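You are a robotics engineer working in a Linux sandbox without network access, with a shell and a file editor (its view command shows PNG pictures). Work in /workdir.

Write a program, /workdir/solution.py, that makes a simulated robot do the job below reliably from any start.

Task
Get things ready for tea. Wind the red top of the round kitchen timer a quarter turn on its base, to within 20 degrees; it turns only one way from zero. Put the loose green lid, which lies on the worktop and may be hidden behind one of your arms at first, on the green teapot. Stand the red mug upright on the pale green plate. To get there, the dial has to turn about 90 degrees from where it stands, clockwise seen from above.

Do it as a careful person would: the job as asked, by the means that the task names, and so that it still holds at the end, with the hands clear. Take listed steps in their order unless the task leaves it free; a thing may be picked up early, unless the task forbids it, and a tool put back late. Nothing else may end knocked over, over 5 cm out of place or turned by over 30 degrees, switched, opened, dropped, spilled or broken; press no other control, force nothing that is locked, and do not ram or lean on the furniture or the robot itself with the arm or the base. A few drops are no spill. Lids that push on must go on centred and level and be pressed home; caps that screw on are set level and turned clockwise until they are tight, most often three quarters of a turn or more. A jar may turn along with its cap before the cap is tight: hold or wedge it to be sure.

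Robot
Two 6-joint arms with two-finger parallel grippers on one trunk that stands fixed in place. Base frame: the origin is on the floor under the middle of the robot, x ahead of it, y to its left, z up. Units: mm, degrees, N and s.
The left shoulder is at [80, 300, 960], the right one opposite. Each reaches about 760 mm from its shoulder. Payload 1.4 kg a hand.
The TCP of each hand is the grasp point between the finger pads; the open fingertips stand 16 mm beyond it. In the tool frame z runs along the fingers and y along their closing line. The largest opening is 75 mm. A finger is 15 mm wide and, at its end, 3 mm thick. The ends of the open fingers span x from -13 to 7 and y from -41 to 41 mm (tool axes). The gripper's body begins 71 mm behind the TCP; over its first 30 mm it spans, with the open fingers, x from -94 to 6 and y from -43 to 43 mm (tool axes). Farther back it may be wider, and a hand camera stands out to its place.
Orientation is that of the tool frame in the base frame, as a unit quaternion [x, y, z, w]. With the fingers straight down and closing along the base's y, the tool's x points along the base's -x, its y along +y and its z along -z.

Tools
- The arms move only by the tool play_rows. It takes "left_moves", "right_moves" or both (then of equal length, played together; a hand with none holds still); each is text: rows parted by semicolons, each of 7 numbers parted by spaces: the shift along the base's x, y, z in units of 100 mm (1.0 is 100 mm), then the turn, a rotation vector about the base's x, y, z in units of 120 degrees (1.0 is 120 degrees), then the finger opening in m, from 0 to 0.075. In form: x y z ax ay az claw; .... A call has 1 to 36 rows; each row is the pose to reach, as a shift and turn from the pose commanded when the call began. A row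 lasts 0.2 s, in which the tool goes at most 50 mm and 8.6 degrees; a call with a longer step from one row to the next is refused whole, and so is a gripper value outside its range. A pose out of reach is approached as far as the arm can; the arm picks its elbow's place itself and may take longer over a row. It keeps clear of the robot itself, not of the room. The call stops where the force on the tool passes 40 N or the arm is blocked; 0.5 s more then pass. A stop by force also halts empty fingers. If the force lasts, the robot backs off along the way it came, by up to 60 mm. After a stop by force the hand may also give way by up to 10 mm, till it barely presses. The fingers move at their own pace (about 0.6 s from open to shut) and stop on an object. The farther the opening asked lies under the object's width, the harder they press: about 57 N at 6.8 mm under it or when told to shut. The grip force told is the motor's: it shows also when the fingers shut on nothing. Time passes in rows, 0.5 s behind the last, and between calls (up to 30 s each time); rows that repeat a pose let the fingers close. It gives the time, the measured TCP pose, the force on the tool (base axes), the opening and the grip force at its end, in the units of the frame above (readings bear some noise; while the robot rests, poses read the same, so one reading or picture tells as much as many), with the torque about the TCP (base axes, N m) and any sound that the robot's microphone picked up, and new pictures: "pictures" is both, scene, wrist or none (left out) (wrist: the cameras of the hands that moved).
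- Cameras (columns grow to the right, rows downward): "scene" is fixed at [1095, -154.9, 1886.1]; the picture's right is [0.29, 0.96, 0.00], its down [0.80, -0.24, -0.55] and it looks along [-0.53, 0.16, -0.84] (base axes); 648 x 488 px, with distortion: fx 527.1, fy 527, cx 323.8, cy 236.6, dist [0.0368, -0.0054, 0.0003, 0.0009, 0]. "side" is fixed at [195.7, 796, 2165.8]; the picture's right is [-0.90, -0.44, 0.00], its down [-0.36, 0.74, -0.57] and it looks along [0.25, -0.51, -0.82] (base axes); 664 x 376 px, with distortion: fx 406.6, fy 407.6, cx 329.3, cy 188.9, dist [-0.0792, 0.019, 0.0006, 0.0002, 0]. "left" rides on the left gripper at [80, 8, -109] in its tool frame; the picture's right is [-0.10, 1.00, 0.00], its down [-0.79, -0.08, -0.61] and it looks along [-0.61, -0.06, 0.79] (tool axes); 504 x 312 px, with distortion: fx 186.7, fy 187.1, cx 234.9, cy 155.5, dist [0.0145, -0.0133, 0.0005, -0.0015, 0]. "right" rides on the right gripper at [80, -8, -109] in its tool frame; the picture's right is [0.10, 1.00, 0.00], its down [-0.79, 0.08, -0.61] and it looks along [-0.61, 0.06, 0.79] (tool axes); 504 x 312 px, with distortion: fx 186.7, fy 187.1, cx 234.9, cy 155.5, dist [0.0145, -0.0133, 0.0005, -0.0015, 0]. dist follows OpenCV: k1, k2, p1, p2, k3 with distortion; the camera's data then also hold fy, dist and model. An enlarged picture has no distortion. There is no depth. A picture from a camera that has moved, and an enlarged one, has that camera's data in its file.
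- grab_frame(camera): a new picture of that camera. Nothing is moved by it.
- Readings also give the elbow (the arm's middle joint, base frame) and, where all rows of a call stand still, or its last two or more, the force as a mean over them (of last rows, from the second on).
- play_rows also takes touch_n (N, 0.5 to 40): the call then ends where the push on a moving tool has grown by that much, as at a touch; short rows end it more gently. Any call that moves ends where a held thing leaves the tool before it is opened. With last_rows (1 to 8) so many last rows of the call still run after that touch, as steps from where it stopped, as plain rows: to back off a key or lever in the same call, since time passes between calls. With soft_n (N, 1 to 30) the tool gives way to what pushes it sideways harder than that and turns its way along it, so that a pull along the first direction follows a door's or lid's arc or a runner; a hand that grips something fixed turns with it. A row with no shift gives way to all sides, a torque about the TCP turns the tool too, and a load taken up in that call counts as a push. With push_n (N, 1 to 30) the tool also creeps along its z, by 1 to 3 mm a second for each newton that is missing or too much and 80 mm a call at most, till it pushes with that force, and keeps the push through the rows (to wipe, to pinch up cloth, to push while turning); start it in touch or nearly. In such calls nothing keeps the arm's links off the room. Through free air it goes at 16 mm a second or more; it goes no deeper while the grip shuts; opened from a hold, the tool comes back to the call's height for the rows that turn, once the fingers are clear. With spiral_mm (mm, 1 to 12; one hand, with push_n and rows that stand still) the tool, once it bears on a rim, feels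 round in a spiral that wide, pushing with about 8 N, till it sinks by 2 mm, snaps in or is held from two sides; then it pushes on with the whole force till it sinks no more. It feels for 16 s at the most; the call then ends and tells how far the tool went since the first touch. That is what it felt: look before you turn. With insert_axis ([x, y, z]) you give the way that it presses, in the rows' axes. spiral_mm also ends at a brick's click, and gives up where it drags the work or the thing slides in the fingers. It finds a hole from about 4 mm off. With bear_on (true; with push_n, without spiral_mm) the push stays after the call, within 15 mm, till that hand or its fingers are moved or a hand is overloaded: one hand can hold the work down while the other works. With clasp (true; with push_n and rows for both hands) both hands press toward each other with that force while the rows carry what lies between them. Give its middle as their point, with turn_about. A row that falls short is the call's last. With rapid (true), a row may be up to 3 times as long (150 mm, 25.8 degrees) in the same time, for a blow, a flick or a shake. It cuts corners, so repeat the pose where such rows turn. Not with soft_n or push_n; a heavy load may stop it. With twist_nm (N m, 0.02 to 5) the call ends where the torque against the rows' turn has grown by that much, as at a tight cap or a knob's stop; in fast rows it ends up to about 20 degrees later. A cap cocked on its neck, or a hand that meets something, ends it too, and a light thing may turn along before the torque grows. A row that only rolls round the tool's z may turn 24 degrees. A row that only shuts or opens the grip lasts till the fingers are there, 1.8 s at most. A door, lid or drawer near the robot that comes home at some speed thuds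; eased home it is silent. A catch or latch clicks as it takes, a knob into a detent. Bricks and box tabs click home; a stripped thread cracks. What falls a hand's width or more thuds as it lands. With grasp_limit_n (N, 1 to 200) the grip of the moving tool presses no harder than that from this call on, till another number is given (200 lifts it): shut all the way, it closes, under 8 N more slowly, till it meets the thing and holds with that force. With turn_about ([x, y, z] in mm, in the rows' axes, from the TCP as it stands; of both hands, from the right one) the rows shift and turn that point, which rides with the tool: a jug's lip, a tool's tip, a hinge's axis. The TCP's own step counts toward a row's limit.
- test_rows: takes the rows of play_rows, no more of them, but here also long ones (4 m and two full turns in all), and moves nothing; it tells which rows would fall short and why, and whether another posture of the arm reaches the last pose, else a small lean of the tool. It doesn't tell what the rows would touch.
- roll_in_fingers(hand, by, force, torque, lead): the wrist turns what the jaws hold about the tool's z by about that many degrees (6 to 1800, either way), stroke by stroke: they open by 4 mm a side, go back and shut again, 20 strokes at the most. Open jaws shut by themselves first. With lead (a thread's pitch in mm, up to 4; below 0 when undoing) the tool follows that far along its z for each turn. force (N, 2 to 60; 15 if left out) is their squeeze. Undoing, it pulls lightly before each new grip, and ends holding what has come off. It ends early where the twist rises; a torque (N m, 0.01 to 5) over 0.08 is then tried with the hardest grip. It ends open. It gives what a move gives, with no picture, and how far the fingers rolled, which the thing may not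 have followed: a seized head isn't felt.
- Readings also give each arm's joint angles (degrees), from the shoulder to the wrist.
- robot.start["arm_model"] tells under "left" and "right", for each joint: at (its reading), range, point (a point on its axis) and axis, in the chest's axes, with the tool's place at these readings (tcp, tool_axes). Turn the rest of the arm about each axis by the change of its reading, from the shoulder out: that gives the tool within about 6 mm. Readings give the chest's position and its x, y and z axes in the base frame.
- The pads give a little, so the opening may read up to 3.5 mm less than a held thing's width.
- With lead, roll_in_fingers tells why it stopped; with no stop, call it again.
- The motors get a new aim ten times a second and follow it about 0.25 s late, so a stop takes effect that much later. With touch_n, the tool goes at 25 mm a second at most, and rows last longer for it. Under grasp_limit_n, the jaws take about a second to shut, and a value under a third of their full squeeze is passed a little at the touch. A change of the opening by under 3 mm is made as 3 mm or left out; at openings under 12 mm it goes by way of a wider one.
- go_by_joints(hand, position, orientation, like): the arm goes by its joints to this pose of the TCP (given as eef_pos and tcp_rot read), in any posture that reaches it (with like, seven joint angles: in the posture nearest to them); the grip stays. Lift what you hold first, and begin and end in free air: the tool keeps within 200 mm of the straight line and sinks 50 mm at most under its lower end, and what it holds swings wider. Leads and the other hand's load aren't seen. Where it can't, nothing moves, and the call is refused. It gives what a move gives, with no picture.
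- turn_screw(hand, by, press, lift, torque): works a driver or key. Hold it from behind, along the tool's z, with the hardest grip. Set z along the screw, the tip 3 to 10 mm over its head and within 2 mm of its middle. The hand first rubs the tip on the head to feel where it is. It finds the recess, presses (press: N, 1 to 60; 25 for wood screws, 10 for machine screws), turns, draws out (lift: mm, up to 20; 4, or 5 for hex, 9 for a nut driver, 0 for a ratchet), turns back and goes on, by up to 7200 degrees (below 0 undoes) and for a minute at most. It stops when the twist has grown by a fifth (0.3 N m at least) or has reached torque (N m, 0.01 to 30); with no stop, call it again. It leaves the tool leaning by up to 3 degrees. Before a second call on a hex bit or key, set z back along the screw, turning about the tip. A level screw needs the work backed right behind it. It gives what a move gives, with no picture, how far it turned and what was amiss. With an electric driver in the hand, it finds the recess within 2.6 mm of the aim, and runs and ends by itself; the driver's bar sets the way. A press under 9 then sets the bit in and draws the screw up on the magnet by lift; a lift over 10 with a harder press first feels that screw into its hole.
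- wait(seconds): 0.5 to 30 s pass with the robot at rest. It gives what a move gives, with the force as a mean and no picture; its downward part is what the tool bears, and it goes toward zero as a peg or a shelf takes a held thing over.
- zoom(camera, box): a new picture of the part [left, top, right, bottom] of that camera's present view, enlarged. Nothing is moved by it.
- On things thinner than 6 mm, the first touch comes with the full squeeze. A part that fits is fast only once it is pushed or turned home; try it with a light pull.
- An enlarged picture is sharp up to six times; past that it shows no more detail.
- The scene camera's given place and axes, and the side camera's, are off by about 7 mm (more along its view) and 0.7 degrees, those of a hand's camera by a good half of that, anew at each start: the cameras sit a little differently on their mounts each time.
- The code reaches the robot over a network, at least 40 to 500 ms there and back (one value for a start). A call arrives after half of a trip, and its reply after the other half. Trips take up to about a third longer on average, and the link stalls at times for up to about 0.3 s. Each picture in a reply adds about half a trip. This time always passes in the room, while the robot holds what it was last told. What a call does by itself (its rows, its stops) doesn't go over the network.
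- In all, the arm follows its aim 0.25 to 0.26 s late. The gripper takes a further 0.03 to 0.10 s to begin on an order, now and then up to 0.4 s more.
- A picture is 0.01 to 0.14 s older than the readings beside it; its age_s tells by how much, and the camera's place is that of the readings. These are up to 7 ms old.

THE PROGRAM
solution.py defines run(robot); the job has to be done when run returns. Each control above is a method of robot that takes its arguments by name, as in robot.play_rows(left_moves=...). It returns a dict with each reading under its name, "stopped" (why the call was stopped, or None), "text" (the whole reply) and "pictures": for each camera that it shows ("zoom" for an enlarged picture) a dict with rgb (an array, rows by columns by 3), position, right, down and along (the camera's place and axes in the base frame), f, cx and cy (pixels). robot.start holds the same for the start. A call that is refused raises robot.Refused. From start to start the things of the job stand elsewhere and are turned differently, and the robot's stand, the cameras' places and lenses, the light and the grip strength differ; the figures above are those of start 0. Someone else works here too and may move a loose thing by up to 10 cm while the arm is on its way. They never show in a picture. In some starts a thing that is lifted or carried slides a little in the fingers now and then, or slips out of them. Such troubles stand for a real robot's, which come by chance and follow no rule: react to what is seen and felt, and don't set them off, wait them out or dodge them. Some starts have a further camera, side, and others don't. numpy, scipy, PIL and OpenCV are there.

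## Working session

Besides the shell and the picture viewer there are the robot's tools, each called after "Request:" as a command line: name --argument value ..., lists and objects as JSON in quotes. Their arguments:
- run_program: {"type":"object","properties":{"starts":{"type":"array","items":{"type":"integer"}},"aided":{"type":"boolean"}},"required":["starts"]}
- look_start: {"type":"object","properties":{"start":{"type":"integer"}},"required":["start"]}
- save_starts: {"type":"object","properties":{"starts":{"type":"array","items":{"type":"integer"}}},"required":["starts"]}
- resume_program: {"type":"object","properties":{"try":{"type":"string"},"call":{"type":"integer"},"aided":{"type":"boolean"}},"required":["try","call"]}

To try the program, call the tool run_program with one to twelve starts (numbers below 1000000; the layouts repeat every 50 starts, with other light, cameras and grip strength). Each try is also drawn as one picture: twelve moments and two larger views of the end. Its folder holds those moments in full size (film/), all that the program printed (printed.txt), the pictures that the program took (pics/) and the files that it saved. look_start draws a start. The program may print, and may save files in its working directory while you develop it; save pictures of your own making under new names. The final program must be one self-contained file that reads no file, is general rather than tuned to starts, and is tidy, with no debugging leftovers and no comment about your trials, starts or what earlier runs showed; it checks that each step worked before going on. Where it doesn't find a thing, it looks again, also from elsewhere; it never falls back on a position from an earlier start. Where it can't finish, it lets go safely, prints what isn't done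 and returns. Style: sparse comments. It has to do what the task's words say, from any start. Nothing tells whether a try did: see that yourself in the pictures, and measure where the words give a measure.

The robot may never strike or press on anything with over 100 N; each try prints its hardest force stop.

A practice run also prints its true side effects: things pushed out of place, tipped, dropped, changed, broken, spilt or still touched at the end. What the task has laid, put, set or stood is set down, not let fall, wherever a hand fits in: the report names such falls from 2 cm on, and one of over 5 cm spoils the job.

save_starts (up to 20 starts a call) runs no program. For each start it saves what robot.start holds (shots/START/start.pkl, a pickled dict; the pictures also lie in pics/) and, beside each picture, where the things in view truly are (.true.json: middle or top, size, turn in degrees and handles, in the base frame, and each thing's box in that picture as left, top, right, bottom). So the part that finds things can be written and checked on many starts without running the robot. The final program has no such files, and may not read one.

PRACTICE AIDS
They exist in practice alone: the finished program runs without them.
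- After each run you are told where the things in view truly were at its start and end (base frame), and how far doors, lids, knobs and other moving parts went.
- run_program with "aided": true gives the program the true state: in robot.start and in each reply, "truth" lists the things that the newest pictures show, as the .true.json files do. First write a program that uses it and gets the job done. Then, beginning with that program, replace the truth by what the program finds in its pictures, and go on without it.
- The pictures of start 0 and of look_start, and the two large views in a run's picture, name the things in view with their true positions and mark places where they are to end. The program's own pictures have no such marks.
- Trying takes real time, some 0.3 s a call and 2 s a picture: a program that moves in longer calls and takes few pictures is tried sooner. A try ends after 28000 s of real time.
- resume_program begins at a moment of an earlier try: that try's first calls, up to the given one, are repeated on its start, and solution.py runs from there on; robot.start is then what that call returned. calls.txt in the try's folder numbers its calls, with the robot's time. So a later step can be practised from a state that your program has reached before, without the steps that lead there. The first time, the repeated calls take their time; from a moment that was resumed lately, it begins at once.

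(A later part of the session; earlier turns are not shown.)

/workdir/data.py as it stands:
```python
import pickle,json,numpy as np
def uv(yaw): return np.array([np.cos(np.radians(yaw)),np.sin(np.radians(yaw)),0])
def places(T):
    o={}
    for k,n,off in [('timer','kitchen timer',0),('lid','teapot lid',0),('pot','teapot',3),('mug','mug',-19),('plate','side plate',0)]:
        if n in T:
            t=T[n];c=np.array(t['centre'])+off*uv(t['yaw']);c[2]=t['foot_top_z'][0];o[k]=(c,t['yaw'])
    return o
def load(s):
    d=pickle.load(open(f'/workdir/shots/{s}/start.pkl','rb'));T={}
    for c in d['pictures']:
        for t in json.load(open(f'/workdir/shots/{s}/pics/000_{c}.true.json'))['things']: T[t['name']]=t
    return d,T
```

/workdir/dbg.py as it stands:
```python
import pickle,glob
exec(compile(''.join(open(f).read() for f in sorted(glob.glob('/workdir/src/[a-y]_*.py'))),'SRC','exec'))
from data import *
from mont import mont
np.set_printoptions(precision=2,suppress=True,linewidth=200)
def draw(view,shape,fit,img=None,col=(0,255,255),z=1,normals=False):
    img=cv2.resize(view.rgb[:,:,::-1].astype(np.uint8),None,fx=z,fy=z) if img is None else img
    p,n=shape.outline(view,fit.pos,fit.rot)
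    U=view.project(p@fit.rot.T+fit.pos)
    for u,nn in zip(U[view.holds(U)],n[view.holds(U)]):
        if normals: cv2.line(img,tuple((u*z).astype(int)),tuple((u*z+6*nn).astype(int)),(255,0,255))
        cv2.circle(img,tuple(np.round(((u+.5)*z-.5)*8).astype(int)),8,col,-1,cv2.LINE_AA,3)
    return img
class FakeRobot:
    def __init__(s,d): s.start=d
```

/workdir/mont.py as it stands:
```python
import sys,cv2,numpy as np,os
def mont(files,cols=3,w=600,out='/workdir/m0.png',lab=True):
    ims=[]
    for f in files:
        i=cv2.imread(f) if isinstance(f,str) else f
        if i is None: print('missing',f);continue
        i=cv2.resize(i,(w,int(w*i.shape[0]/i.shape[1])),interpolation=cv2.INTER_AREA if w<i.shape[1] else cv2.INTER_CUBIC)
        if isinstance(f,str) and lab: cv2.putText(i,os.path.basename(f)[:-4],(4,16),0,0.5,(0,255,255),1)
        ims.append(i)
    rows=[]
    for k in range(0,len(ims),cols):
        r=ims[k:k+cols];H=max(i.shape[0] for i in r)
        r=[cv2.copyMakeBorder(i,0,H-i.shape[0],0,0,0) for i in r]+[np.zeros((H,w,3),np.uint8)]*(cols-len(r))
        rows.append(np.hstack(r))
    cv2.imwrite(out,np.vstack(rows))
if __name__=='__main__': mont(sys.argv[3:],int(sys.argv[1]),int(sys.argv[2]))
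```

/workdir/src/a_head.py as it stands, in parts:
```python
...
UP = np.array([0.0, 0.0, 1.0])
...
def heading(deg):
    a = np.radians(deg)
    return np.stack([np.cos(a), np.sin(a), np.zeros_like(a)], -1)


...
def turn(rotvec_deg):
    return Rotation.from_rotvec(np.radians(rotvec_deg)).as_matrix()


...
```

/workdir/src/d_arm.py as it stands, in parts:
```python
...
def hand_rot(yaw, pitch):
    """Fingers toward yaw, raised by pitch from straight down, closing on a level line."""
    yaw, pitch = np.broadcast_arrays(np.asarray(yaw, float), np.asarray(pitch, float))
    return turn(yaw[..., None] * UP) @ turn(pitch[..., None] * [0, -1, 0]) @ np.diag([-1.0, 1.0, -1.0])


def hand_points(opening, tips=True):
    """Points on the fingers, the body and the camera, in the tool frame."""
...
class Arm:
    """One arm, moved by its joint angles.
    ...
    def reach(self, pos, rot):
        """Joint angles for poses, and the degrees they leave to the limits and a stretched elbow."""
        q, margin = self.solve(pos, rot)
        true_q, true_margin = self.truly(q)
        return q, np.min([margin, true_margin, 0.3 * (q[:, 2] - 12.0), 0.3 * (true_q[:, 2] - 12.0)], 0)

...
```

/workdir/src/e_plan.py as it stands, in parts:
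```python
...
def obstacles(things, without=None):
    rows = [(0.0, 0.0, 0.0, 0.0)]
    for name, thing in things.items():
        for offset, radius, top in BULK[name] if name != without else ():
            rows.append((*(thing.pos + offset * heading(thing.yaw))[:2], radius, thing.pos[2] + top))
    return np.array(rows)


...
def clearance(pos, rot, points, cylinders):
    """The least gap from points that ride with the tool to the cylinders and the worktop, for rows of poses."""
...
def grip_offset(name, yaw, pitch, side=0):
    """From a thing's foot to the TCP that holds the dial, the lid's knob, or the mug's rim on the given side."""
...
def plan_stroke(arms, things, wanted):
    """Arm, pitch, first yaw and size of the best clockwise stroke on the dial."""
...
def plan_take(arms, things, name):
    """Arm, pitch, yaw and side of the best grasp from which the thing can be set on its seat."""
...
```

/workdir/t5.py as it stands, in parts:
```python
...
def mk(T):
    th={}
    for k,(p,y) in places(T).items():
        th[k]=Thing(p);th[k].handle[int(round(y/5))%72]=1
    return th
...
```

```bash
cd /workdir && ls runs | tail -20; grep -vE 'play|see |learn' runs/032_start22/trace.txt | cut -c1-220
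```

```text
030_start13
030_start14
030_start18
030_start19
030_start27
030_start6
030_start9
031_start10
032_start20
032_start21
032_start22
032_start23
032_start24
032_start25
032_start26
032_start28
032_start30
032_start31
032_start32
032_start33
  3   3.2 mount left True [-1.8  7.9 -0.4]
  6   6.9 mount right True [ 0.6 -0.5 -3.2]
  8   6.9 confirm scene pot [ 571.1 -143.1  900. ] (array([ 0.7, -9.2,  0.5]), np.float64(255.0), np.float64(0.09)) | true [ 573.2 -124.9  899.5] yaw -105.0 tilt 0
  9   6.9 confirm scene mug [595. 240. 900.] (array([-0.5, -1.2,  0.5]), np.float64(0.0), np.float64(0.54)) | true [595.  240.  899.5] yaw 0.0 tilt 0
 10   6.9 confirm scene plate [491.1 493.3 900. ] (array([-5.9,  3.6,  0. ]), np.float64(0.0), np.float64(0.0)) | true [497. 487. 900.] yaw 4.0 tilt 0
 11   6.9 confirm scene lid [ 610. -355.  900.] (array([  3.2, -12.8,   0. ]), np.float64(0.0), np.float64(0.0)) | true [ 604. -343.  900.] yaw 137.0 tilt 0
 12   6.9 confirm scene timer [440. 100. 900.] (array([-4.4, -5.8,  0. ]), np.float64(0.0), np.float64(0.0)) | true [447. 110. 900.] yaw -115.0 tilt 0
 12   6.9 plan_stroke ['left', 46.0, 47.9, 51.5]
 12   6.9 RECOVER Trouble there is no room to look at the timer
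 14  12.6 RECOVER Trouble there is no room to look at the timer
 16  14.9 RECOVER Trouble there is no room to look at the timer
 18  17.3 plan_take ['right', 44.0, -5.8, 0.0]
 19  19.6   grip 44.0 -> 43.9 0.1
 32  38.0   grip 0.0 -> 18.8 26.5
 32  38.0 plan_slide [0.0, 0.0, 0.0]
 33  40.9 RECOVER Trouble the right arm stopped: stopped in row 5 (right hand): the held thing left the tool; the commanded pose is now the measured one
 34  42.0   grip 44.0 -> 43.6 0.0
 38  46.1 confirm scene lid [ 605. -355.  900.] (array([  3.6, -12.6,   0. ]), np.float64(0.0), np.float64(0.0)) | true [ 603. -345.  900.] yaw 129.0 tilt 0
 38  46.1 plan_take ['right', 44.0, -6.0, 0.0]
      TRUTH moved teapot lid [603.0, -345.0, 920.0] [566.0, -261.0, 920.0] 128.0 0
      TRUTH moved teapot lid [566.0, -261.0, 920.0] [564.0, -257.0, 920.0] 128.0 0
 41  50.9 confirm scene lid [ 526.6 -297.6  900. ] None | true [ 564. -257.  900.] yaw 128.0 tilt 0
 46  54.1 confirm scene lid [ 606.6 -357.6  900. ] None | true [ 564. -257.  900.] yaw 128.0 tilt 0
 46  54.1 RECOVER Outdated the lid keeps moving
 46  54.1 plan_take ['right', 42.0, 28.3, 0.0]
 49  58.5 confirm scene lid [ 527.4 -300.6  900. ] None | true [ 564. -257.  900.] yaw 128.0 tilt 0
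 50  58.5 confirm scene lid [ 512.4 -210.6  900. ] None | true [ 564. -257.  900.] yaw 128.0 tilt 0
      TRUTH moved teapot [574.0, -122.0, 959.0] [575.0, -118.0, 959.0] -98.0 0
      TRUTH moved teapot [575.0, -116.0, 959.0] [576.0, -114.0, 959.0] -100.0 0
 58  76.5 RECOVER Trouble the right hand has come down on something
 62  81.6 confirm scene lid [ 512.4 -265.6  900. ] None | true [ 564. -258.  900.] yaw 128.0 tilt 0
 65  86.1 confirm scene lid [ 512.4 -265.6  900. ] None | true [ 564. -258.  900.] yaw 128.0 tilt 0
 66  86.1 confirm scene lid [ 517.4 -200.6  900. ] None | true [ 564. -258.  900.] yaw 128.0 tilt 0
      TRUTH moved teapot [577.0, -113.0, 959.0] [579.0, -113.0, 959.0] -94.0 0
 75 102.6   grip 0.0 -> 18.8 26.2
 75 102.6 plan_slide [-0.0, -36.0, 0.0]
 78 106.5   hold [25.6  0.5 30.6] tilt 0.4 to seat [  -8.7 -171.9  -67.4] | true [ -16.8 -177.   -68.5] 0
 78 106.5 plan_put [17.9]
 81 113.5   hold [25.7  0.2 30.9] tilt 0.1 to seat [-0.  -1.4 27.7] | true [-9.8 -7.  27.5] 0
 84 116.4   look: to seat [-11.2  -7.9  28.8] | true [-9.8 -7.  27.5] 0 sup 0.94
 86 121.5   hold [25.7  0.2 30.1] tilt 0.2 to seat [-0.8 -0.4 24.5] | true [ 1.2  1.  22.5] 0
 87 121.5   look: to seat [-1.2  0.3 24.2] | true [ 1.2  1.  22.5] 0 sup 0.99
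 90 129.4   grip 44.0 -> 43.6 0.1
 92 136.8 SITS lid True | true [2.2 2.  0.5] 0
 92 136.8 plan_take ['left', 33.0, -21.5, -1.0]
 93 139.4   grip 44.0 -> 43.9 0.2
107 175.9   grip 0.0 -> 6.6 50.0
107 175.9 plan_slide [0.0, 0.0, 0.0]
109 178.4   hold [46.4 35.5 69. ] tilt 0.5 to seat [ 100.9 -252.9   19.1] | true [  96.  -247.7   18.5] 0
109 178.4 plan_put [23.9]
112 184.0   hold [46.4 35.8 69.5] tilt 0.7 to seat [-0.4 -3.6 26.3] | true [-4.7  1.8 24.5] 1
113 184.0   look: to seat [-4.7  0.6 25.6] | true [-4.7  1.8 24.5] 1 sup 1.00
117 194.4   hold [46.5 35.8 69.3] tilt 0.9 to seat [ 2.2 -2.2 23.7] | true [ 1.3 -0.2 22.5] 1
118 194.4   look: to seat [ 1.6 -1.7 23.4] | true [ 1.3 -0.2 22.5] 1 sup 1.00
121 200.4   grip 44.0 -> 43.6 0.0
123 202.2 SITS mug True | true [ 1.3 -0.2 -2.5] 0
123 202.2 plan_stroke ['left', 46.0, 42.9, 51.5]
124 204.4   grip 75.0 -> 74.6 0.0
134 219.6 DIAL 0 zero 156 unchecked 0 marks [0. 0. 0. 0.] | true 0.0 base -115.0
135 222.4   grip 0.0 -> 61.1 16.2
137 231.1   grip 75.0 -> 74.9 0.1
140 232.6 DIAL 50 zero 105 unchecked 0 marks [1.2 0. ] | true 49.6 base -116.0
140 232.6 plan_stroke ['left', 46.0, 47.9, 53.0]
148 245.2 DIAL 49 zero 106 unchecked 0 marks [0. 0. 0.] | true 48.3 base -116.0
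149 248.2   grip 0.0 -> 61.1 16.0
151 256.9   grip 75.0 -> 74.9 0.0
154 258.5 DIAL 99 zero 55 unchecked 0 marks [1.2 0. ] | true 99.1 base -116.0
155 262.4 END timer [447. 111. 900.] yaw -116.0 tilt 0 lid [ 581. -114. 1009.] yaw 117.0 tilt 0 pot [ 578.8 -116.   899.5] yaw -93.0 tilt 0 mug [498.3 486.8 906.5] yaw 44.0 tilt 0 plate [497. 487. 900.] yaw 4.0 tilt 0 98
```

```bash
cd /workdir && grep -H '!!' runs/03[0-2]*/trace.txt runs/029*/trace.txt | cut -c1-260; cat t5.py; cat sv.py
```

```text
runs/030_start10/trace.txt:      !! 66 play_rows stopped in row 5 (right hand): the held thing left the tool; the commanded pose is now the measured one {}
runs/030_start13/trace.txt:      !! 60 play_rows stopped in row 5 (right hand): the held thing left the tool; the commanded pose is now the measured one {}
runs/030_start13/trace.txt:      !! 77 play_rows stopped in row 5 (right hand): the held thing left the tool; the commanded pose is now the measured one {}
runs/030_start6/trace.txt:      !! 90 play_rows stopped in row 12 (left hand): the held thing left the tool; the commanded pose is now the measured one {}
runs/032_start22/trace.txt:      !! 33 play_rows stopped in row 5 (right hand): the held thing left the tool; the commanded pose is now the measured one {} [('left_gripper_width', 74.9), ('right_gripper_width', 0.0)]
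runs/032_start23/trace.txt:      !! 73 play_rows stopped in row 10 (right hand): the held thing left the tool; the commanded pose is now the measured one {'heard': 'thud'} [('left_gripper_width', 74.5), ('right_gripper_width', 0.0)]
runs/032_start26/trace.txt:      !! 67 play_rows stopped in row 5 (right hand): the held thing left the tool; the commanded pose is now the measured one {} [('left_gripper_width', 75.0), ('right_gripper_width', 0.0)]
runs/032_start26/trace.txt:      !! 81 play_rows stopped in row 5 (right hand): the held thing left the tool; the commanded pose is now the measured one {} [('left_gripper_width', 75.0), ('right_gripper_width', 0.0)]
runs/029_start27/trace.txt:      !! 124 play_rows stopped in row 10 (left hand): the held thing left the tool; the commanded pose is now the measured one {}
from dbg import *
import time
def mk(T):
    th={}
    for k,(p,y) in places(T).items():
        th[k]=Thing(p);th[k].handle[int(round(y/5))%72]=1
    return th
if __name__=='__main__':
  for s in range(40):
    d,T=load(s);arms=[Arm(FakeRobot(d),h) for h in ('left','right')];th=mk(T)
    out=[];t=time.time()
    try:
        p=plan_stroke(arms,th,103);Y=p[2]-np.array([0,0,p[3]]);Q=p[0].reach(th['timer'].pos+grip_offset('timer',Y,p[1])+[[0,0,34],[0,0,0],[0,0,0]],hand_rot(Y,p[1]))[0]
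        q=plan_vantage(p[0],th,'timer',th['timer'].pos+grip_offset('timer',p[2],p[1])+34*UP,hand_rot(p[2],p[1]))
        out.append(p[0].side[0]+' '+' '.join('%3.0f'%v for v in p[1:])+' q3 %2.0f %2.0f %2.0f %2.0f'%(q[2],*Q[:,2]))
    except (Trouble,KeyError) as e: out.append(str(e))
    for n in ('lid','mug'):
        try:
            a,pitch,yaw,side=plan_take(arms,th,n);o=grip_offset(n,yaw,pitch,side);R=hand_rot(yaw,pitch);g=(-o@R,R[2]);y2,tip=plan_put(a,th,n,g,seat_of(n,th)),0.0
            P,R2=put_pose(seat_of(n,th),y2,tip,g)
            q=plan_vantage(a,th,n,th[n].pos+o+CARGO[n].above*UP,R);v=a.forward(q)[0][0]-th[n].pos-o
            Q=a.reach([th[n].pos+o+CARGO[n].above*UP,th[n].pos+o,P+25*UP,P],[R,R,R2,R2])[0]
            out.append(a.side[0]+' %3.0f %4.0f %2d put %4.0f %d (m %2.0f c %2.0f) v %3.0f %3.0f q3 %3.0f %3.0f %3.0f|%3.0f %3.0f'%(pitch,yaw,side,y2,tip,a.margin(Q).min(),clearance(P,R2,hand_points(44,False),obstacles(th,n))[0],flat(v),v[2],q[2],*Q[:,2]))
        except (Trouble,KeyError) as e: out.append(str(e))
    print('%2d'%s,' | '.join(out),'%.1f'%(time.time()-t))
from dbg import *
import sys
def sights(run): return pickle.load(open(f'/workdir/runs/{run}/sights.pkl','rb'))
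def sview(s):
    v=View(dict(rgb=s['rgb'],position=s['eye'],right=s['axes'][0],down=s['axes'][1],along=s['axes'][2],f=s['f'][0],fy=s['f'][1],cx=s['centre'][0],cy=s['centre'][1],dist=s['dist']));v.clear=s['clear'].copy();return v
def pic(s,fit=None,label=''):
    v=sview(s);sh=SHAPES.get(s['name']) or (LIFTED_LID if s['name']=='lifted' else Fingers());im=s['rgb'][:,:,::-1].copy()
    c,_=cv2.findContours(1-v.clear,cv2.RETR_LIST,cv2.CHAIN_APPROX_NONE);cv2.drawContours(im,c,-1,(255,128,0),1)
    fit=fit or Fit(*s['fit'][:3]);im=draw(v,sh,fit,im)
    if s['arm'] and s['args'][3]>.1: im=im[::-1,::-1].copy()
    cv2.putText(im,'%s %d %s %.2f'%(label,s['n'],s['name'],fit.support),(4,16),0,.5,(0,255,255),1);return im
if __name__=='__main__':
    N=[int(a) for a in sys.argv[2:]];mont([pic(s) for s in sights(sys.argv[1]) if s['n'] in N],4,490)
```

```bash
cd /workdir && sed -n '/^ 18 /,/^ 81 /p' runs/032_start22/trace.txt | cut -c1-200
```

```text
 18  17.3 plan_take ['right', 44.0, -5.8, 0.0]
 19  19.6   grip 44.0 -> 43.9 0.1
 20  20.9   play l 3 by [-0.3 -0.3  1.6] err [-0.4 -0.1  0.2] q [  0. -40. 114.  51.  90.   0.] F [0.2 2.3 2.3]  
 21  24.1   play r 11 by [259.6 -50.9 -97.8] err [-1.   1.8  0.7] q [-6. 20. 80. 35. 90. -0.] F [ 1.1 -0.7  1.9]  
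 23  24.1   see lid wrist off [ 1.6 12.6  8.4] tilt [ 1.7 -3.5] sup 0.99 score 0.92 
 25  26.2   see lid wrist off [-0.1 -0.   0. ] tilt [ 1.6 -3.3] sup 0.99 score 0.92 
 25  26.2   learn r [ -0.1   0.    0.3   2.2   0.7  -1.6   2.1 -10.8   2. ] 
 26  28.1   play r 4 by [ 41.9   4.1 -42.6] err [-0.1 -0.8  0.2] q [-5. 28. 79. 26. 90.  2.] F [-5.5 -0.3 -1.4]  
 27  28.1   see lid wrist off [ 0.2  3.2 -0.1] tilt [ 0.5 -0.9] sup 0.98 score 0.86 
 27  28.1   learn r [ -0.1   0.    0.3   2.5   0.1  -2.5   2.4 -13.7   3.1] 
 28  31.6   play r 2 by [-0.5  3.6 -0.3] err [-0.8  0.2 -1.6] q [-4. 28. 80. 25. 91.  3.] F [-0.3 -0.6 -0.9] W 
 29  31.6   see lid wrist off [ 0.2 -1.2  0.1] tilt [ 0.2 -0.6] sup 0.93 score 0.85 
 29  31.6   learn r [ -0.1   0.    0.3   2.6   0.1  -2.6   2.5 -12.5   3.5] 
 30  35.6   play r 5 by [  0.6  -1.5 -30.4] err [-0.2  0.7 -1.3] q [-4. 29. 86. 18. 91.  3.] F [ 3.8 -0.5  0. ] W 
 31  35.6   see lid wrist off [ 0.2 -0.4  0.3] tilt [0.4 0.3] sup 0.65 score 0.72 
 32  38.0   grip 0.0 -> 18.8 26.5
 32  38.0 plan_slide [0.0, 0.0, 0.0]
      !! 33 play_rows stopped in row 5 (right hand): the held thing left the tool; the commanded pose is now the measured one {} [('left_gripper_width', 74.9), ('right_gripper_width', 0.0)]
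 33  40.9 RECOVER Trouble the right arm stopped: stopped in row 5 (right hand): the held thing left the tool; the commanded pose is now the measured one
 34  42.0   grip 44.0 -> 43.6 0.0
 36  46.1   play r 12 by [-300.6   42.2  134.4] err [0.2 0.9 2.4] q [  0. -40. 113.  51.  90.   0.] F [-0.5 -0.8  0.8]  
 38  46.1   see lid far off [ 5.8 18.5 13.6] tilt [-0. -0.] sup 0.97 score 0.88 
 38  46.1 confirm scene lid [ 605. -355.  900.] (array([  3.6, -12.6,   0. ]), np.float64(0.0), np.float64(0.0)) | true [ 603. -345.  900.] yaw 129.0 tilt 0
 38  46.1 plan_take ['right', 44.0, -6.0, 0.0]
      TRUTH moved teapot lid [603.0, -345.0, 920.0] [566.0, -261.0, 920.0] 128.0 0
 39  50.9   play r 11 by [ 265.8  -42.1 -126.6] err [-1.   2.5  0.3] q [-4. 20. 88. 24. 91.  3.] F [-0.7  0.5 -0.1]  
      TRUTH moved teapot lid [566.0, -261.0, 920.0] [564.0, -257.0, 920.0] 128.0 0
 41  50.9   see lid far off [ 0.2  4.2 -5.4] tilt [0. 0.] sup 0.34 score 0.20 
 41  50.9 confirm scene lid [ 526.6 -297.6  900. ] None | true [ 564. -257.  900.] yaw 128.0 tilt 0
 42  50.9   see lid wrist off [0.4 0.3 0.8] tilt [ 0.1 -0.1] sup 0.04 score 0.00 
 43  50.9   see lid wrist off [-39.6  86.2  -0.1] tilt [-0.8  0.8] sup 0.97 score 0.94 WIDE
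 45  54.1   see lid wrist off [0.3 0.6 0.5] tilt [-0.5  0.4] sup 0.87 score 0.93 
 45  54.1   learn r [ -0.1   0.    0.3   2.6   0.1  -2.6   2.5 -12.5   3.5] MOVED [-39.1  86.9   0. ]
 46  54.1   see lid far off [-0.9  1.1 -1.2] tilt [-0. -0.] sup 0.01 score 0.00 
 46  54.1 confirm scene lid [ 606.6 -357.6  900. ] None | true [ 564. -257.  900.] yaw 128.0 tilt 0
 46  54.1 RECOVER Outdated the lid keeps moving
 46  54.1 plan_take ['right', 42.0, 28.3, 0.0]
 47  58.5   play r 11 by [-60.5  50.7  47.9] err [-0.1 -0.  -2.2] q [ -4.  12.  87.  41.  69. -23.] F [ 1.4 -0.5  0.6]  
 49  58.5   see lid far off [-0.4  1.2 -1.6] tilt [0. 0.] sup 0.22 score 0.32 
 49  58.5 confirm scene lid [ 527.4 -300.6  900. ] None | true [ 564. -257.  900.] yaw 128.0 tilt 0
 50  58.5   see lid far off [ 4.7  6.  -3.6] tilt [-0. -0.] sup 0.18 score 0.30 
 50  58.5 confirm scene lid [ 512.4 -210.6  900. ] None | true [ 564. -257.  900.] yaw 128.0 tilt 0
 51  58.5   see lid wrist off [-0.   2.  -0.2] tilt [0.7 0.3] sup 0.97 score 0.93 
 51  58.5   learn r [ -0.1   0.1   0.3   2.5   0.2  -2.7   2.3 -14.    3.6] 
      TRUTH moved teapot [574.0, -122.0, 959.0] [575.0, -118.0, 959.0] -98.0 0
 52  62.0   play r 5 by [ 53.1  29.9 -58. ] err [ 4.9 -9.9  8.7] q [ -0.  22.  86.  29.  73. -19.] F [-5.4 -1.8  0.5]  
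 53  62.0   see lid wrist off [-0.5  1.2 -0.2] tilt [ 0.7 -0.1] sup 0.94 score 0.82 
 53  62.0   learn r [ -0.1   0.    0.3   2.7   0.2  -2.9   2.9 -14.7   4. ] 
 54  65.7   play r 3 by [-5.5 10.6 -9. ] err [ 6.2 -9.6  7.6] q [ -0.  23.  85.  29.  73. -19.] F [ 1.9 -1.3  2.6] W 
 55  69.0   play r 3 by [-6.2  9.6 -7.6] err [ 5.9 -9.   6. ] q [ -0.  23.  86.  29.  73. -19.] F [-1.9 -2.1  0. ] W 
 56  72.1   play r 2 by [-5.9  9.  -6. ] err [ 5.8 -9.   4.7] q [ -0.  22.  86.  28.  73. -19.] F [ 0.  -1.5  0.6] W 
 57  72.1   see lid wrist off [-0.1  0.2  0.7] tilt [ 0.7 -0.2] sup 0.98 score 0.82 
 57  72.1   learn r [ -0.    0.    0.2   2.7   0.3  -3.    2.9 -14.6   3.6] 
      TRUTH moved teapot [575.0, -116.0, 959.0] [576.0, -114.0, 959.0] -100.0 0
 58  76.5   play r 6 by [ -6.    8.8 -36.1] err [10.8 -8.9 14.3] q [ -0.  23.  91.  21.  72. -19.] F [-0.7 -2.8  2. ] W 
 58  76.5 RECOVER Trouble the right hand has come down on something
 59  78.2   play r 5 by [-0.  0. 40.] err [ 0.5 -0.9  0.7] q [ -0.  22.  83.  30.  72. -19.] F [-4.9  1.7 -2.2]  
 60  81.6   play r 13 by [-268.3  -32.7  112.9] err [1.5 0.1 0.6] q [ -0. -40. 114.  51.  90.  -0.] F [-0.9 -1.8 -0.9]  
 62  81.6   see lid far off [ 17.7 -15.8  -3.2] tilt [0. 0.] sup 0.39 score 0.19 
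 62  81.6 confirm scene lid [ 512.4 -265.6  900. ] None | true [ 564. -258.  900.] yaw 128.0 tilt 0
 63  86.1   play r 9 by [ 189.5    6.8 -124.5] err [-0.7 -0.6  0.4] q [ -5.   8. 101.  31.  68. -23.] F [-2.7  1.4 -0.9]  
 65  86.1   see lid far off [ 17.8 -15.5  -3. ] tilt [0. 0.] sup 0.38 score 0.19 
 65  86.1 confirm scene lid [ 512.4 -265.6  900. ] None | true [ 564. -258.  900.] yaw 128.0 tilt 0
 66  86.1   see lid far off [ 3.1  6.3 -2.7] tilt [-0. -0.] sup 0.15 score 0.30 
 66  86.1 confirm scene lid [ 517.4 -200.6  900. ] None | true [ 564. -258.  900.] yaw 128.0 tilt 0
 67  86.1   see lid wrist off [ 0.7 -1.6 -0.7] tilt [-0.3  0.3] sup 0.87 score 0.93 
 67  86.1   learn r [ -0.    0.    0.3   2.7   0.   -3.3   2.1 -13.7   3.8] 
 68  89.5   play r 5 by [ 67.5  35.2 -12.8] err [-1.7 -6.3 -0.1] q [ -0.  23.  86.  30.  72. -19.] F [-9.1 -1.2 -1.5]  
 69  89.5   see lid wrist off [-0.5  0.7  0.1] tilt [ 0.7 -0.3] sup 0.92 score 0.82 
 69  89.5   learn r [ -0.    0.1   0.3   2.7   0.   -3.4   2.7 -14.    4. ] 
      TRUTH moved teapot [577.0, -113.0, 959.0] [579.0, -113.0, 959.0] -94.0 0
 70  93.0   play r 2 by [1.  6.6 0.2] err [-0.7 -1.3 -2.1] q [  0.  23.  87.  29.  72. -18.] F [0.1 0.1 0.4] W 
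 71  96.1   play r 2 by [0.7 1.3 2.1] err [-0.3 -0.3 -1.4] q [  0.  23.  86.  30.  72. -18.] F [-1.3  1.3 -0.5] W 
 72  96.1   see lid wrist off [ 0.4 -2.9  0.7] tilt [ 0.5 -0.4] sup 0.95 score 0.82 
 72  96.1   learn r [ -0.    0.1   0.3   2.7   0.1  -3.3   2.5 -11.2   3.7] 
 73 100.2   play r 5 by [  0.4  -2.6 -30.1] err [-0.7  0.2 -1.5] q [ -0.  24.  92.  23.  71. -19.] F [ 0.2 -0.4  0.4] W 
 74 100.2   see lid wrist off [-0.4  0.3  0.6] tilt [0.3 0.4] sup 0.73 score 0.61 
 75 102.6   grip 0.0 -> 18.8 26.2
 75 102.6 plan_slide [-0.0, -36.0, 0.0]
 76 104.7   play r 7 by [ -0. -36.   6.] err [-0.4  0.   2.5] q [ -5.  24.  89.  26.  68. -23.] F [ 1.7  0.  -0.7]  0.8
 77 106.5   play r 5 by [-0.  0. 30.] err [-0.5 -0.1  2.2] q [ -5.  23.  83.  34.  68. -23.] F [-3.2  0.5 -2.2]  0.8
 78 106.5   see lifted wrist off [-1.3  0.6  0.9] tilt [-0.2  0.3] sup 0.82 score 0.71 
 78 106.5   hold [25.6  0.5 30.6] tilt 0.4 to seat [  -8.7 -171.9  -67.4] | true [ -16.8 -177.   -68.5] 0
 78 106.5 plan_put [17.9]
 79 113.5   play r 20 by [  8.2 172.2  95.4] err [-0.1 -1.1 -0. ] q [19. 33. 47. 54. 91.  4.] F [ 0.9  0.5 -1.5]  0.8
 81 113.5   see lifted wrist off [ 0.2 -0.2 -0.2] tilt [ 0.1 -0.1] sup 0.80 score 0.60 
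```

```bash
cd /workdir && ls runs/032_start22 runs/032_start22/film; cat runs/032_start22/calls.txt | sed -n 28,40p | cut -c1-400
```

```text
runs/032_start22:
calls.txt
film
film.png
moves.pkl
pics
printed.txt
sights.pkl
solution.py
trace.txt

runs/032_start22/film:
00_0s.png
01_13s.png
02_24s.png
03_46s.png
04_59s.png
05_82s.png
06_106s.png
07_128s.png
08_156s.png
09_184s.png
10_222s.png
11_263s.png
28 31.6 s play_rows
29 31.8 s zoom
30 35.6 s play_rows
31 35.8 s zoom
32 38.0 s play_rows
33 40.9 s play_rows
34 42.0 s play_rows
35 42.9 s go_by_joints
36 46.1 s play_rows
37 46.3 s grab_frame
38 47.0 s zoom
39 50.9 s play_rows
40 51.1 s grab_frame
```

View /workdir/runs/032_start22/film.png

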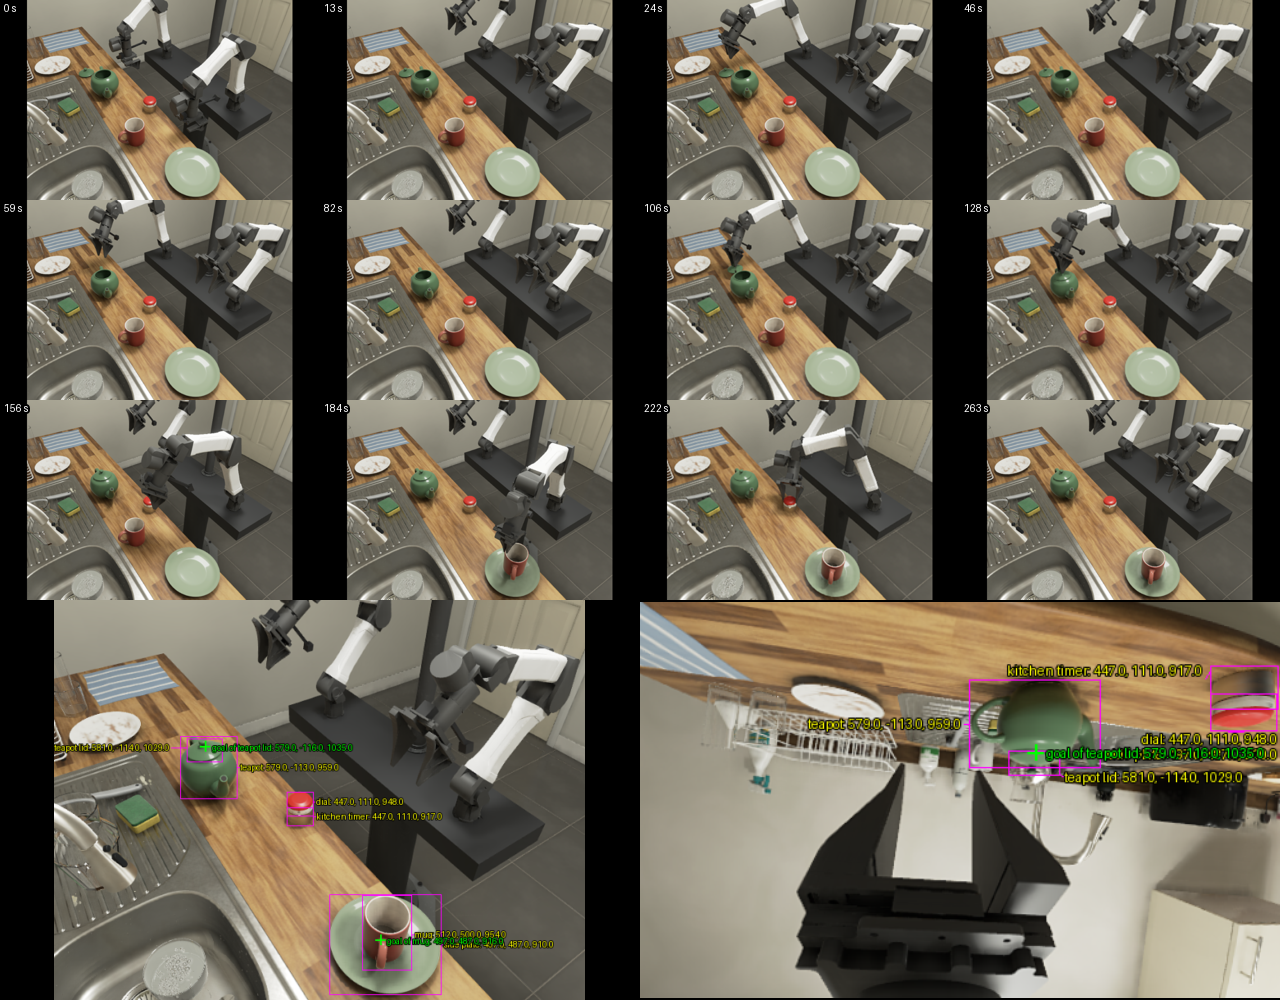

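```bash
cd /workdir && cat dbg.py; cat > t43.py <<'E'
from dbg import *
from t5 import mk
d,T=load(22);arms=[Arm(FakeRobot(d),h) for h in ('left','right')];th=mk(T)
th['pot'].pos=np.array([573.9,-134.1,900]);th['lid'].pos=np.array([568.1,-268.7,900.])
print(th['pot'].yaw)
a,pitch,yaw,side=plan_take(arms,th,'lid');print(pitch,yaw)
for pitch,yaw in ((pitch,yaw),(42,28.3)):
  pos=th['lid'].pos+grip_offset('lid',yaw,pitch);R=hand_rot(yaw,pitch)
  for p in hand_points(44)[:16]: 
    for s in (1,-1):
      c=clearance(pos,R,(p*[1,s,1])[None],obstacles(th,'lid'))[0]
      if c<25: print(p*[1,s,1],(pos+R@(p*[1,s,1])).round(),c.round(1))
print(obstacles(th,'lid').round())
E
python t43.py
```

```text
import pickle,glob
exec(compile(''.join(open(f).read() for f in sorted(glob.glob('/workdir/src/[a-y]_*.py'))),'SRC','exec'))
from data import *
from mont import mont
np.set_printoptions(precision=2,suppress=True,linewidth=200)
def draw(view,shape,fit,img=None,col=(0,255,255),z=1,normals=False):
    img=cv2.resize(view.rgb[:,:,::-1].astype(np.uint8),None,fx=z,fy=z) if img is None else img
    p,n=shape.outline(view,fit.pos,fit.rot)
    U=view.project(p@fit.rot.T+fit.pos)
    for u,nn in zip(U[view.holds(U)],n[view.holds(U)]):
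        if normals: cv2.line(img,tuple((u*z).astype(int)),tuple((u*z+6*nn).astype(int)),(255,0,255))
        cv2.circle(img,tuple(np.round(((u+.5)*z-.5)*8).astype(int)),8,col,-1,cv2.LINE_AA,3)
    return img
class FakeRobot:
    def __init__(s,d): s.start=d
255.0
42.0 28.559481849522342
[ 7. 25. 16.] [ 558. -246.  923.] 0.4
[  7. -25.  16.] [ 582. -290.  923.] 23.0
[-13.  25.  16.] [ 571. -239.  936.] 12.6
[ 6. 31. -8.] [ 541. -248.  942.] -8.2
[-35.  28.  -8.] [ 570. -236.  969.] 10.4
[  6.  40. -32.] [ 523. -248.  959.] 8.7
[-58.  30. -32.] [ 570. -234. 1002.] 9.6
[-44.  43. -72.] [ 531. -240. 1023.] 21.0
[ 7. 25. 16.] [ 558. -246.  923.] 0.5
[  7. -25.  16.] [ 582. -290.  923.] 23.0
[-13.  25.  16.] [ 571. -239.  936.] 12.7
[ 6. 31. -8.] [ 541. -248.  942.] -8.4
[-35.  28.  -8.] [ 570. -236.  969.] 10.5
[  6.  40. -32.] [ 523. -248.  959.] 8.6
[-58.  30. -32.] [ 570. -234. 1002.] 9.7
[-44.  43. -72.] [ 531. -240. 1023.] 20.9
[[   0.    0.    0.    0.]
 [ 447.  110.   32.  962.]
 [ 574. -134.   70.  998.]
 [ 574. -134.   57. 1012.]
 [ 574. -134.   45. 1019.]
 [ 553. -211.   11. 1004.]
 [ 549. -228.   12. 1004.]
 [ 544. -244.   13.  992.]
 [ 595.  -57.   20.  966.]
 [ 600.  -38.   17.  992.]
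 [ 605.  -19.   14. 1021.]
 [ 595.  240.   39.  995.]
 [ 645.  240.    9.  988.]
 [ 663.  240.    9.  982.]
 [ 497.  487.  100.  920.]]
```

```bash
cd /workdir && cat t33.py; mkdir -p old/src6 && cp src/*.py old/src6/; time python t33.py 1 4 | tail -20
```

```text
from t5 import *
import sys
def solid(name,t):
    "spheres (x,y,z,r) of the true thing"
    h=heading(t.yaw);p=t.pos;S=[]
    if name=='pot':
        for r,z in [(45,1),(52,9),(62,27),(68,50),(67,82),(55,108)]: S+=[(*(p+x),3) for x in ring(r-3,z,24)]
        for k,(r,z) in enumerate(SHAPES['pot'].handle): S.append((*(p+r*h+z*UP),7 if k<7 else 17-1.3*(k-7)))
    elif name=='mug':
        for z in range(3,96,15): S+=[(*(p+x),3) for x in ring(36,z,24)]
        S+=[(*(p+r*h+z*UP),5) for r,z in SHAPES['mug'].handle]
    elif name=='lid': S+=[(*(p+x),3) for x in np.vstack([ring(40,9,24),ring(25,17,12),ring(7,36,6)])]
    elif name=='timer':
        for z in (3,18,33,50): S+=[(*(p+x),3) for x in ring(28,z,24)]
    else: S+=[(*(p+x),3) for x in np.vstack([ring(97,17,48),ring(80,9,36),ring(60,3,24)])]
    return np.array(S)
def gap(th,name):
    a=solid(name,th[name]);b=np.vstack([solid(k,t) for k,t in th.items() if k!=name])
    return (np.linalg.norm(a[:,None,:3]-b[:,:3],axis=2)-a[:,None,3]-b[:,3]).min()
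def cases(n,seed):
    rng=np.random.default_rng(seed);out=[]
    while len(out)<n:
        s=int(rng.integers(40));name=['timer','lid','pot','mug','plate'][rng.integers(5)];mv=rng.uniform(55,100)*heading(rng.uniform(0,360))
        d,T=load(s);th=mk(T)
        if len(th)<5: continue
        p=th[name].pos;ok=True;xs=[t.pos[0] for t in th.values()]
        for sh in (.33,.66,1):
            th[name].pos=p+sh*mv; ok&=gap(th,name)>4
        if ok and min(xs)-30<th[name].pos[0]<max(xs)+30: out.append((s,name,mv))
    return out
def setup(s,name,mv):
    d,T=load(s);arms=[Arm(FakeRobot(d),h) for h in ('left','right')];th=mk(T)
    for t in th.values(): t.pos[2]=WORKTOP
    th[name].pos=th[name].pos+mv;return arms,th
if __name__=='__main__':
  for i,(s,name,mv) in enumerate(cases(int(sys.argv[2]),int(sys.argv[1]))):
    arms,th=setup(s,name,mv);bad=[]
    if name in('timer','mug','pot'):
        try: plan_stroke(arms,th,103)
        except Trouble as e: bad.append('stroke')
    for n in [['mug'],['lid']][name in('lid','pot')] if name!='timer' else ['mug']:
        try: plan_take(arms,th,n)
        except Trouble as e: bad.append(n)
        p=th[n].pos;g=[]
        for up in (0,15,30,60): th[n].pos=p+up*UP;g.append(gap(th,n))
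        th[n].pos=p
        if min(g)<4: bad.append('lift '+n)
    if bad: print(sys.argv[1],i,s,name,mv[:2],th[name].pos[:2],'gap %.0f'%gap(th,name),'dist',[int(flat(th[name].pos-a.points[0])) for a in arms],bad,flush=True)
1 3 32 lid [-29.68  85.47] [ 634.32 -312.53] gap 33 dist [839, 574] ['lift lid']
real	0m2.938s
user	0m2.947s
sys	0m0.144s
```

```bash
cd /workdir && cat > t44.py <<'E'
from t5 import *
d,T=load(22);arms=[Arm(FakeRobot(d),h) for h in ('left','right')];th=mk(T)
th['timer'].pos=np.array([442.6,104.2,900])
arm,pitch,yaw,size=plan_stroke(arms,th,103);print(arm.side,pitch,yaw,size,arm.limits.T)
pos=th['timer'].pos+grip_offset('timer',yaw,pitch)+32*UP;rot=hand_rot(yaw,pitch)
print(arm.reach(pos,rot))
points,cylinders=hand_points(75),obstacles(th)
for up in (0,24,48,72,96,120):
  for back in (0,30,60,120):
    for dip in (0,16,24):
      p=pos+up*UP-back*heading(yaw);r=turn(dip*heading(yaw+90))@rot
      q,m=arm.reach(p,r);print(up,back,dip,q[0].round(),m.round(1),clearance(p,r,points,cylinders).round())
E
python t44.py
```

```text
left 46.0 47.927919762007235 51.5 [[-148.  -88.    2.  -88.    2. -118.]
 [ 173.  118.  175.   88.  178.  118.]]
(array([[ 39.43,  32.32,  65.1 ,  79.84, 135.94,  86.19]]), array([8.16]))
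0 0 0 [ 39.  32.  65.  80. 136.  86.] [8.2] [15.]
0 0 16 [ 33.  34.  59.  83. 120.  80.] [5.4] [14.]
0 0 24 [ 30.  35.  55.  85. 112.  77.] [3.] [14.]
0 30 0 [ 44.  34.  63.  85. 136.  92.] [3.] [20.]
0 30 16 [ 38.  33.  59.  85. 120.  85.] [3.1] [22.]
0 30 24 [ 34.  34.  56.  86. 112.  82.] [2.] [21.]
0 60 0 [ 48.  36.  59.  90. 136.  98.] [-2.4] [37.]
0 60 16 [ 42.  34.  58.  88. 120.  89.] [0.3] [34.]
0 60 24 [ 38.  34.  57.  88. 112.  86.] [0.5] [34.]
0 120 0 [ 56.  42.  49. 102. 134. 109.] [-14.4] [74.]
0 120 16 [ 50.  37.  53.  94. 120.  99.] [-6.3] [73.]
0 120 24 [ 47.  36.  54.  92. 112.  95.] [-3.8] [72.]
24 0 0 [ 39.  33.  58.  86. 136.  86.] [2.] [37.]
24 0 16 [ 33.  36.  50.  90. 120.  80.] [-1.5] [36.]
24 0 24 [ 30.  38.  45.  92. 112.  77.] [-4.4] [36.]
24 30 0 [ 44.  35.  55.  91. 136.  92.] [-3.3] [39.]
24 30 16 [ 38.  35.  50.  92. 120.  85.] [-3.8] [39.]
24 30 24 [ 34.  37.  47.  93. 112.  82.] [-5.3] [40.]
24 60 0 [ 48.  38.  51.  97. 136.  98.] [-9.] [52.]
24 60 16 [ 42.  36.  49.  95. 120.  89.] [-6.6] [52.]
24 60 24 [ 38.  36.  47.  95. 112.  86.] [-6.7] [51.]
24 120 0 [ 56.  45.  38. 110. 134. 109.] [-22.3] [93.]
24 120 16 [ 50.  40.  43. 102. 120.  99.] [-13.9] [91.]
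24 120 24 [ 47.  38.  44.  99. 112.  95.] [-11.3] [91.]
48 0 0 [ 39.  36.  48.  93. 136.  86.] [-5.1] [60.]
48 0 16 [ 33.  40.  37.  98. 120.  80.] [-10.2] [59.]
48 0 24 [ 30.  44.  28. 103. 112.  77.] [-15.] [59.]
48 30 0 [ 44.  38.  45.  99. 136.  92.] [-10.7] [62.]
48 30 16 [ 38.  40.  37. 101. 120.  85.] [-12.5] [62.]
48 30 24 [ 34.  42.  32. 103. 112.  82.] [-15.] [62.]
48 60 0 [ 48.  41.  40. 105. 136.  98.] [-17.1] [71.]
48 60 16 [ 42.  40.  36. 104. 120.  89.] [-15.6] [72.]
48 60 24 [ 38.  41.  33. 104. 112.  86.] [-16.3] [72.]
48 120 0 [ 56.  53.  17. 123. 134. 109.] [-90.] [108.]
48 120 16 [ 50.  47.  23. 114. 120.  99.] [-26.] [105.]
48 120 24 [ 47.  45.  27. 110. 112.  95.] [-22.3] [104.]
72 0 0 [ 39.  40.  34. 102. 136.  86.] [-14.4] [84.]
72 0 16 [ 33.  51.  10. 114. 120.  80.] [-90.] [83.]
72 0 24 [ 30.  49.  14. 112. 112.  77.] [-90.] [83.]
72 30 0 [ 44.  44.  29. 109. 136.  92.] [-21.3] [85.]
72 30 16 [ 37.  55.   2. 121. 120.  85.] [-90.] [85.]
72 30 24 [ 34.  49.  13. 115. 112.  82.] [-90.] [85.]
72 60 0 [ 48.  51.  14. 121. 136.  98.] [-32.6] [92.]
72 60 16 [ 42.  48.  16. 115. 120.  89.] [-90.] [92.]
72 60 24 [ 38.  37.  37. 104. 112.  86.] [-90.] [93.]
72 120 0 [ 56.  59.   0. 134. 134. 109.] [-90.] [124.]
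72 120 16 [ 50.  47.  20. 117. 120.  99.] [-90.] [122.]
72 120 24 [ 47.  38.  35. 108. 112.  95.] [-90.] [121.]
96 0 0 [ 39.  55.   1. 121. 136.  86.] [-90.] [108.]
96 0 16 [ 33.  42.  24. 109. 120.  80.] [-90.] [107.]
96 0 24 [ 30.  45.  18. 112. 112.  77.] [-90.] [107.]
96 30 0 [ 44.  58.  -5. 128. 136.  92.] [-90.] [109.]
96 30 16 [ 38.  40.  27. 110. 120.  85.] [-90.] [108.]
96 30 24 [ 34.  43.  22. 112. 112.  82.] [-90.] [108.]
96 60 0 [ 48.  59.  -7. 133. 136.  98.] [-90.] [114.]
96 60 16 [ 42.  40.  29. 111. 120.  89.] [-90.] [114.]
96 60 24 [ 38.  42.  24. 112. 112.  86.] [-90.] [115.]
96 120 0 [ 56.  60.  -5. 138. 135. 109.] [-90.] [141.]
96 120 16 [ 50.  39.  32. 113. 120.  99.] [-90.] [141.]
96 120 24 [ 47.  41.  27. 114. 112.  95.] [-90.] [140.]
120 0 0 [ 39.  37.  32. 107. 136.  86.] [-90.] [132.]
120 0 16 [ 33.  42.  21. 112. 120.  80.] [-90.] [131.]
120 0 24 [ 30.  44.  15. 114. 112.  77.] [-90.] [131.]
120 30 0 [ 44.  36.  35. 109. 136.  91.] [-90.] [133.]
120 30 16 [ 38.  40.  23. 113. 120.  85.] [-90.] [132.]
120 30 24 [ 34.  43.  18. 115. 112.  81.] [-90.] [132.]
120 60 0 [ 48.  35.  37. 110. 136.  96.] [-90.] [137.]
120 60 16 [ 42.  39.  26. 114. 120.  89.] [-90.] [137.]
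120 60 24 [ 38.  41.  21. 116. 112.  86.] [-90.] [137.]
120 120 0 [ 56.  60. -10. 140. 136. 106.] [-90.] [160.]
120 120 16 [ 50.  39.  28. 117. 120.  99.] [-90.] [161.]
120 120 24 [ 47.  40.  24. 117. 112.  95.] [-90.] [160.]
```

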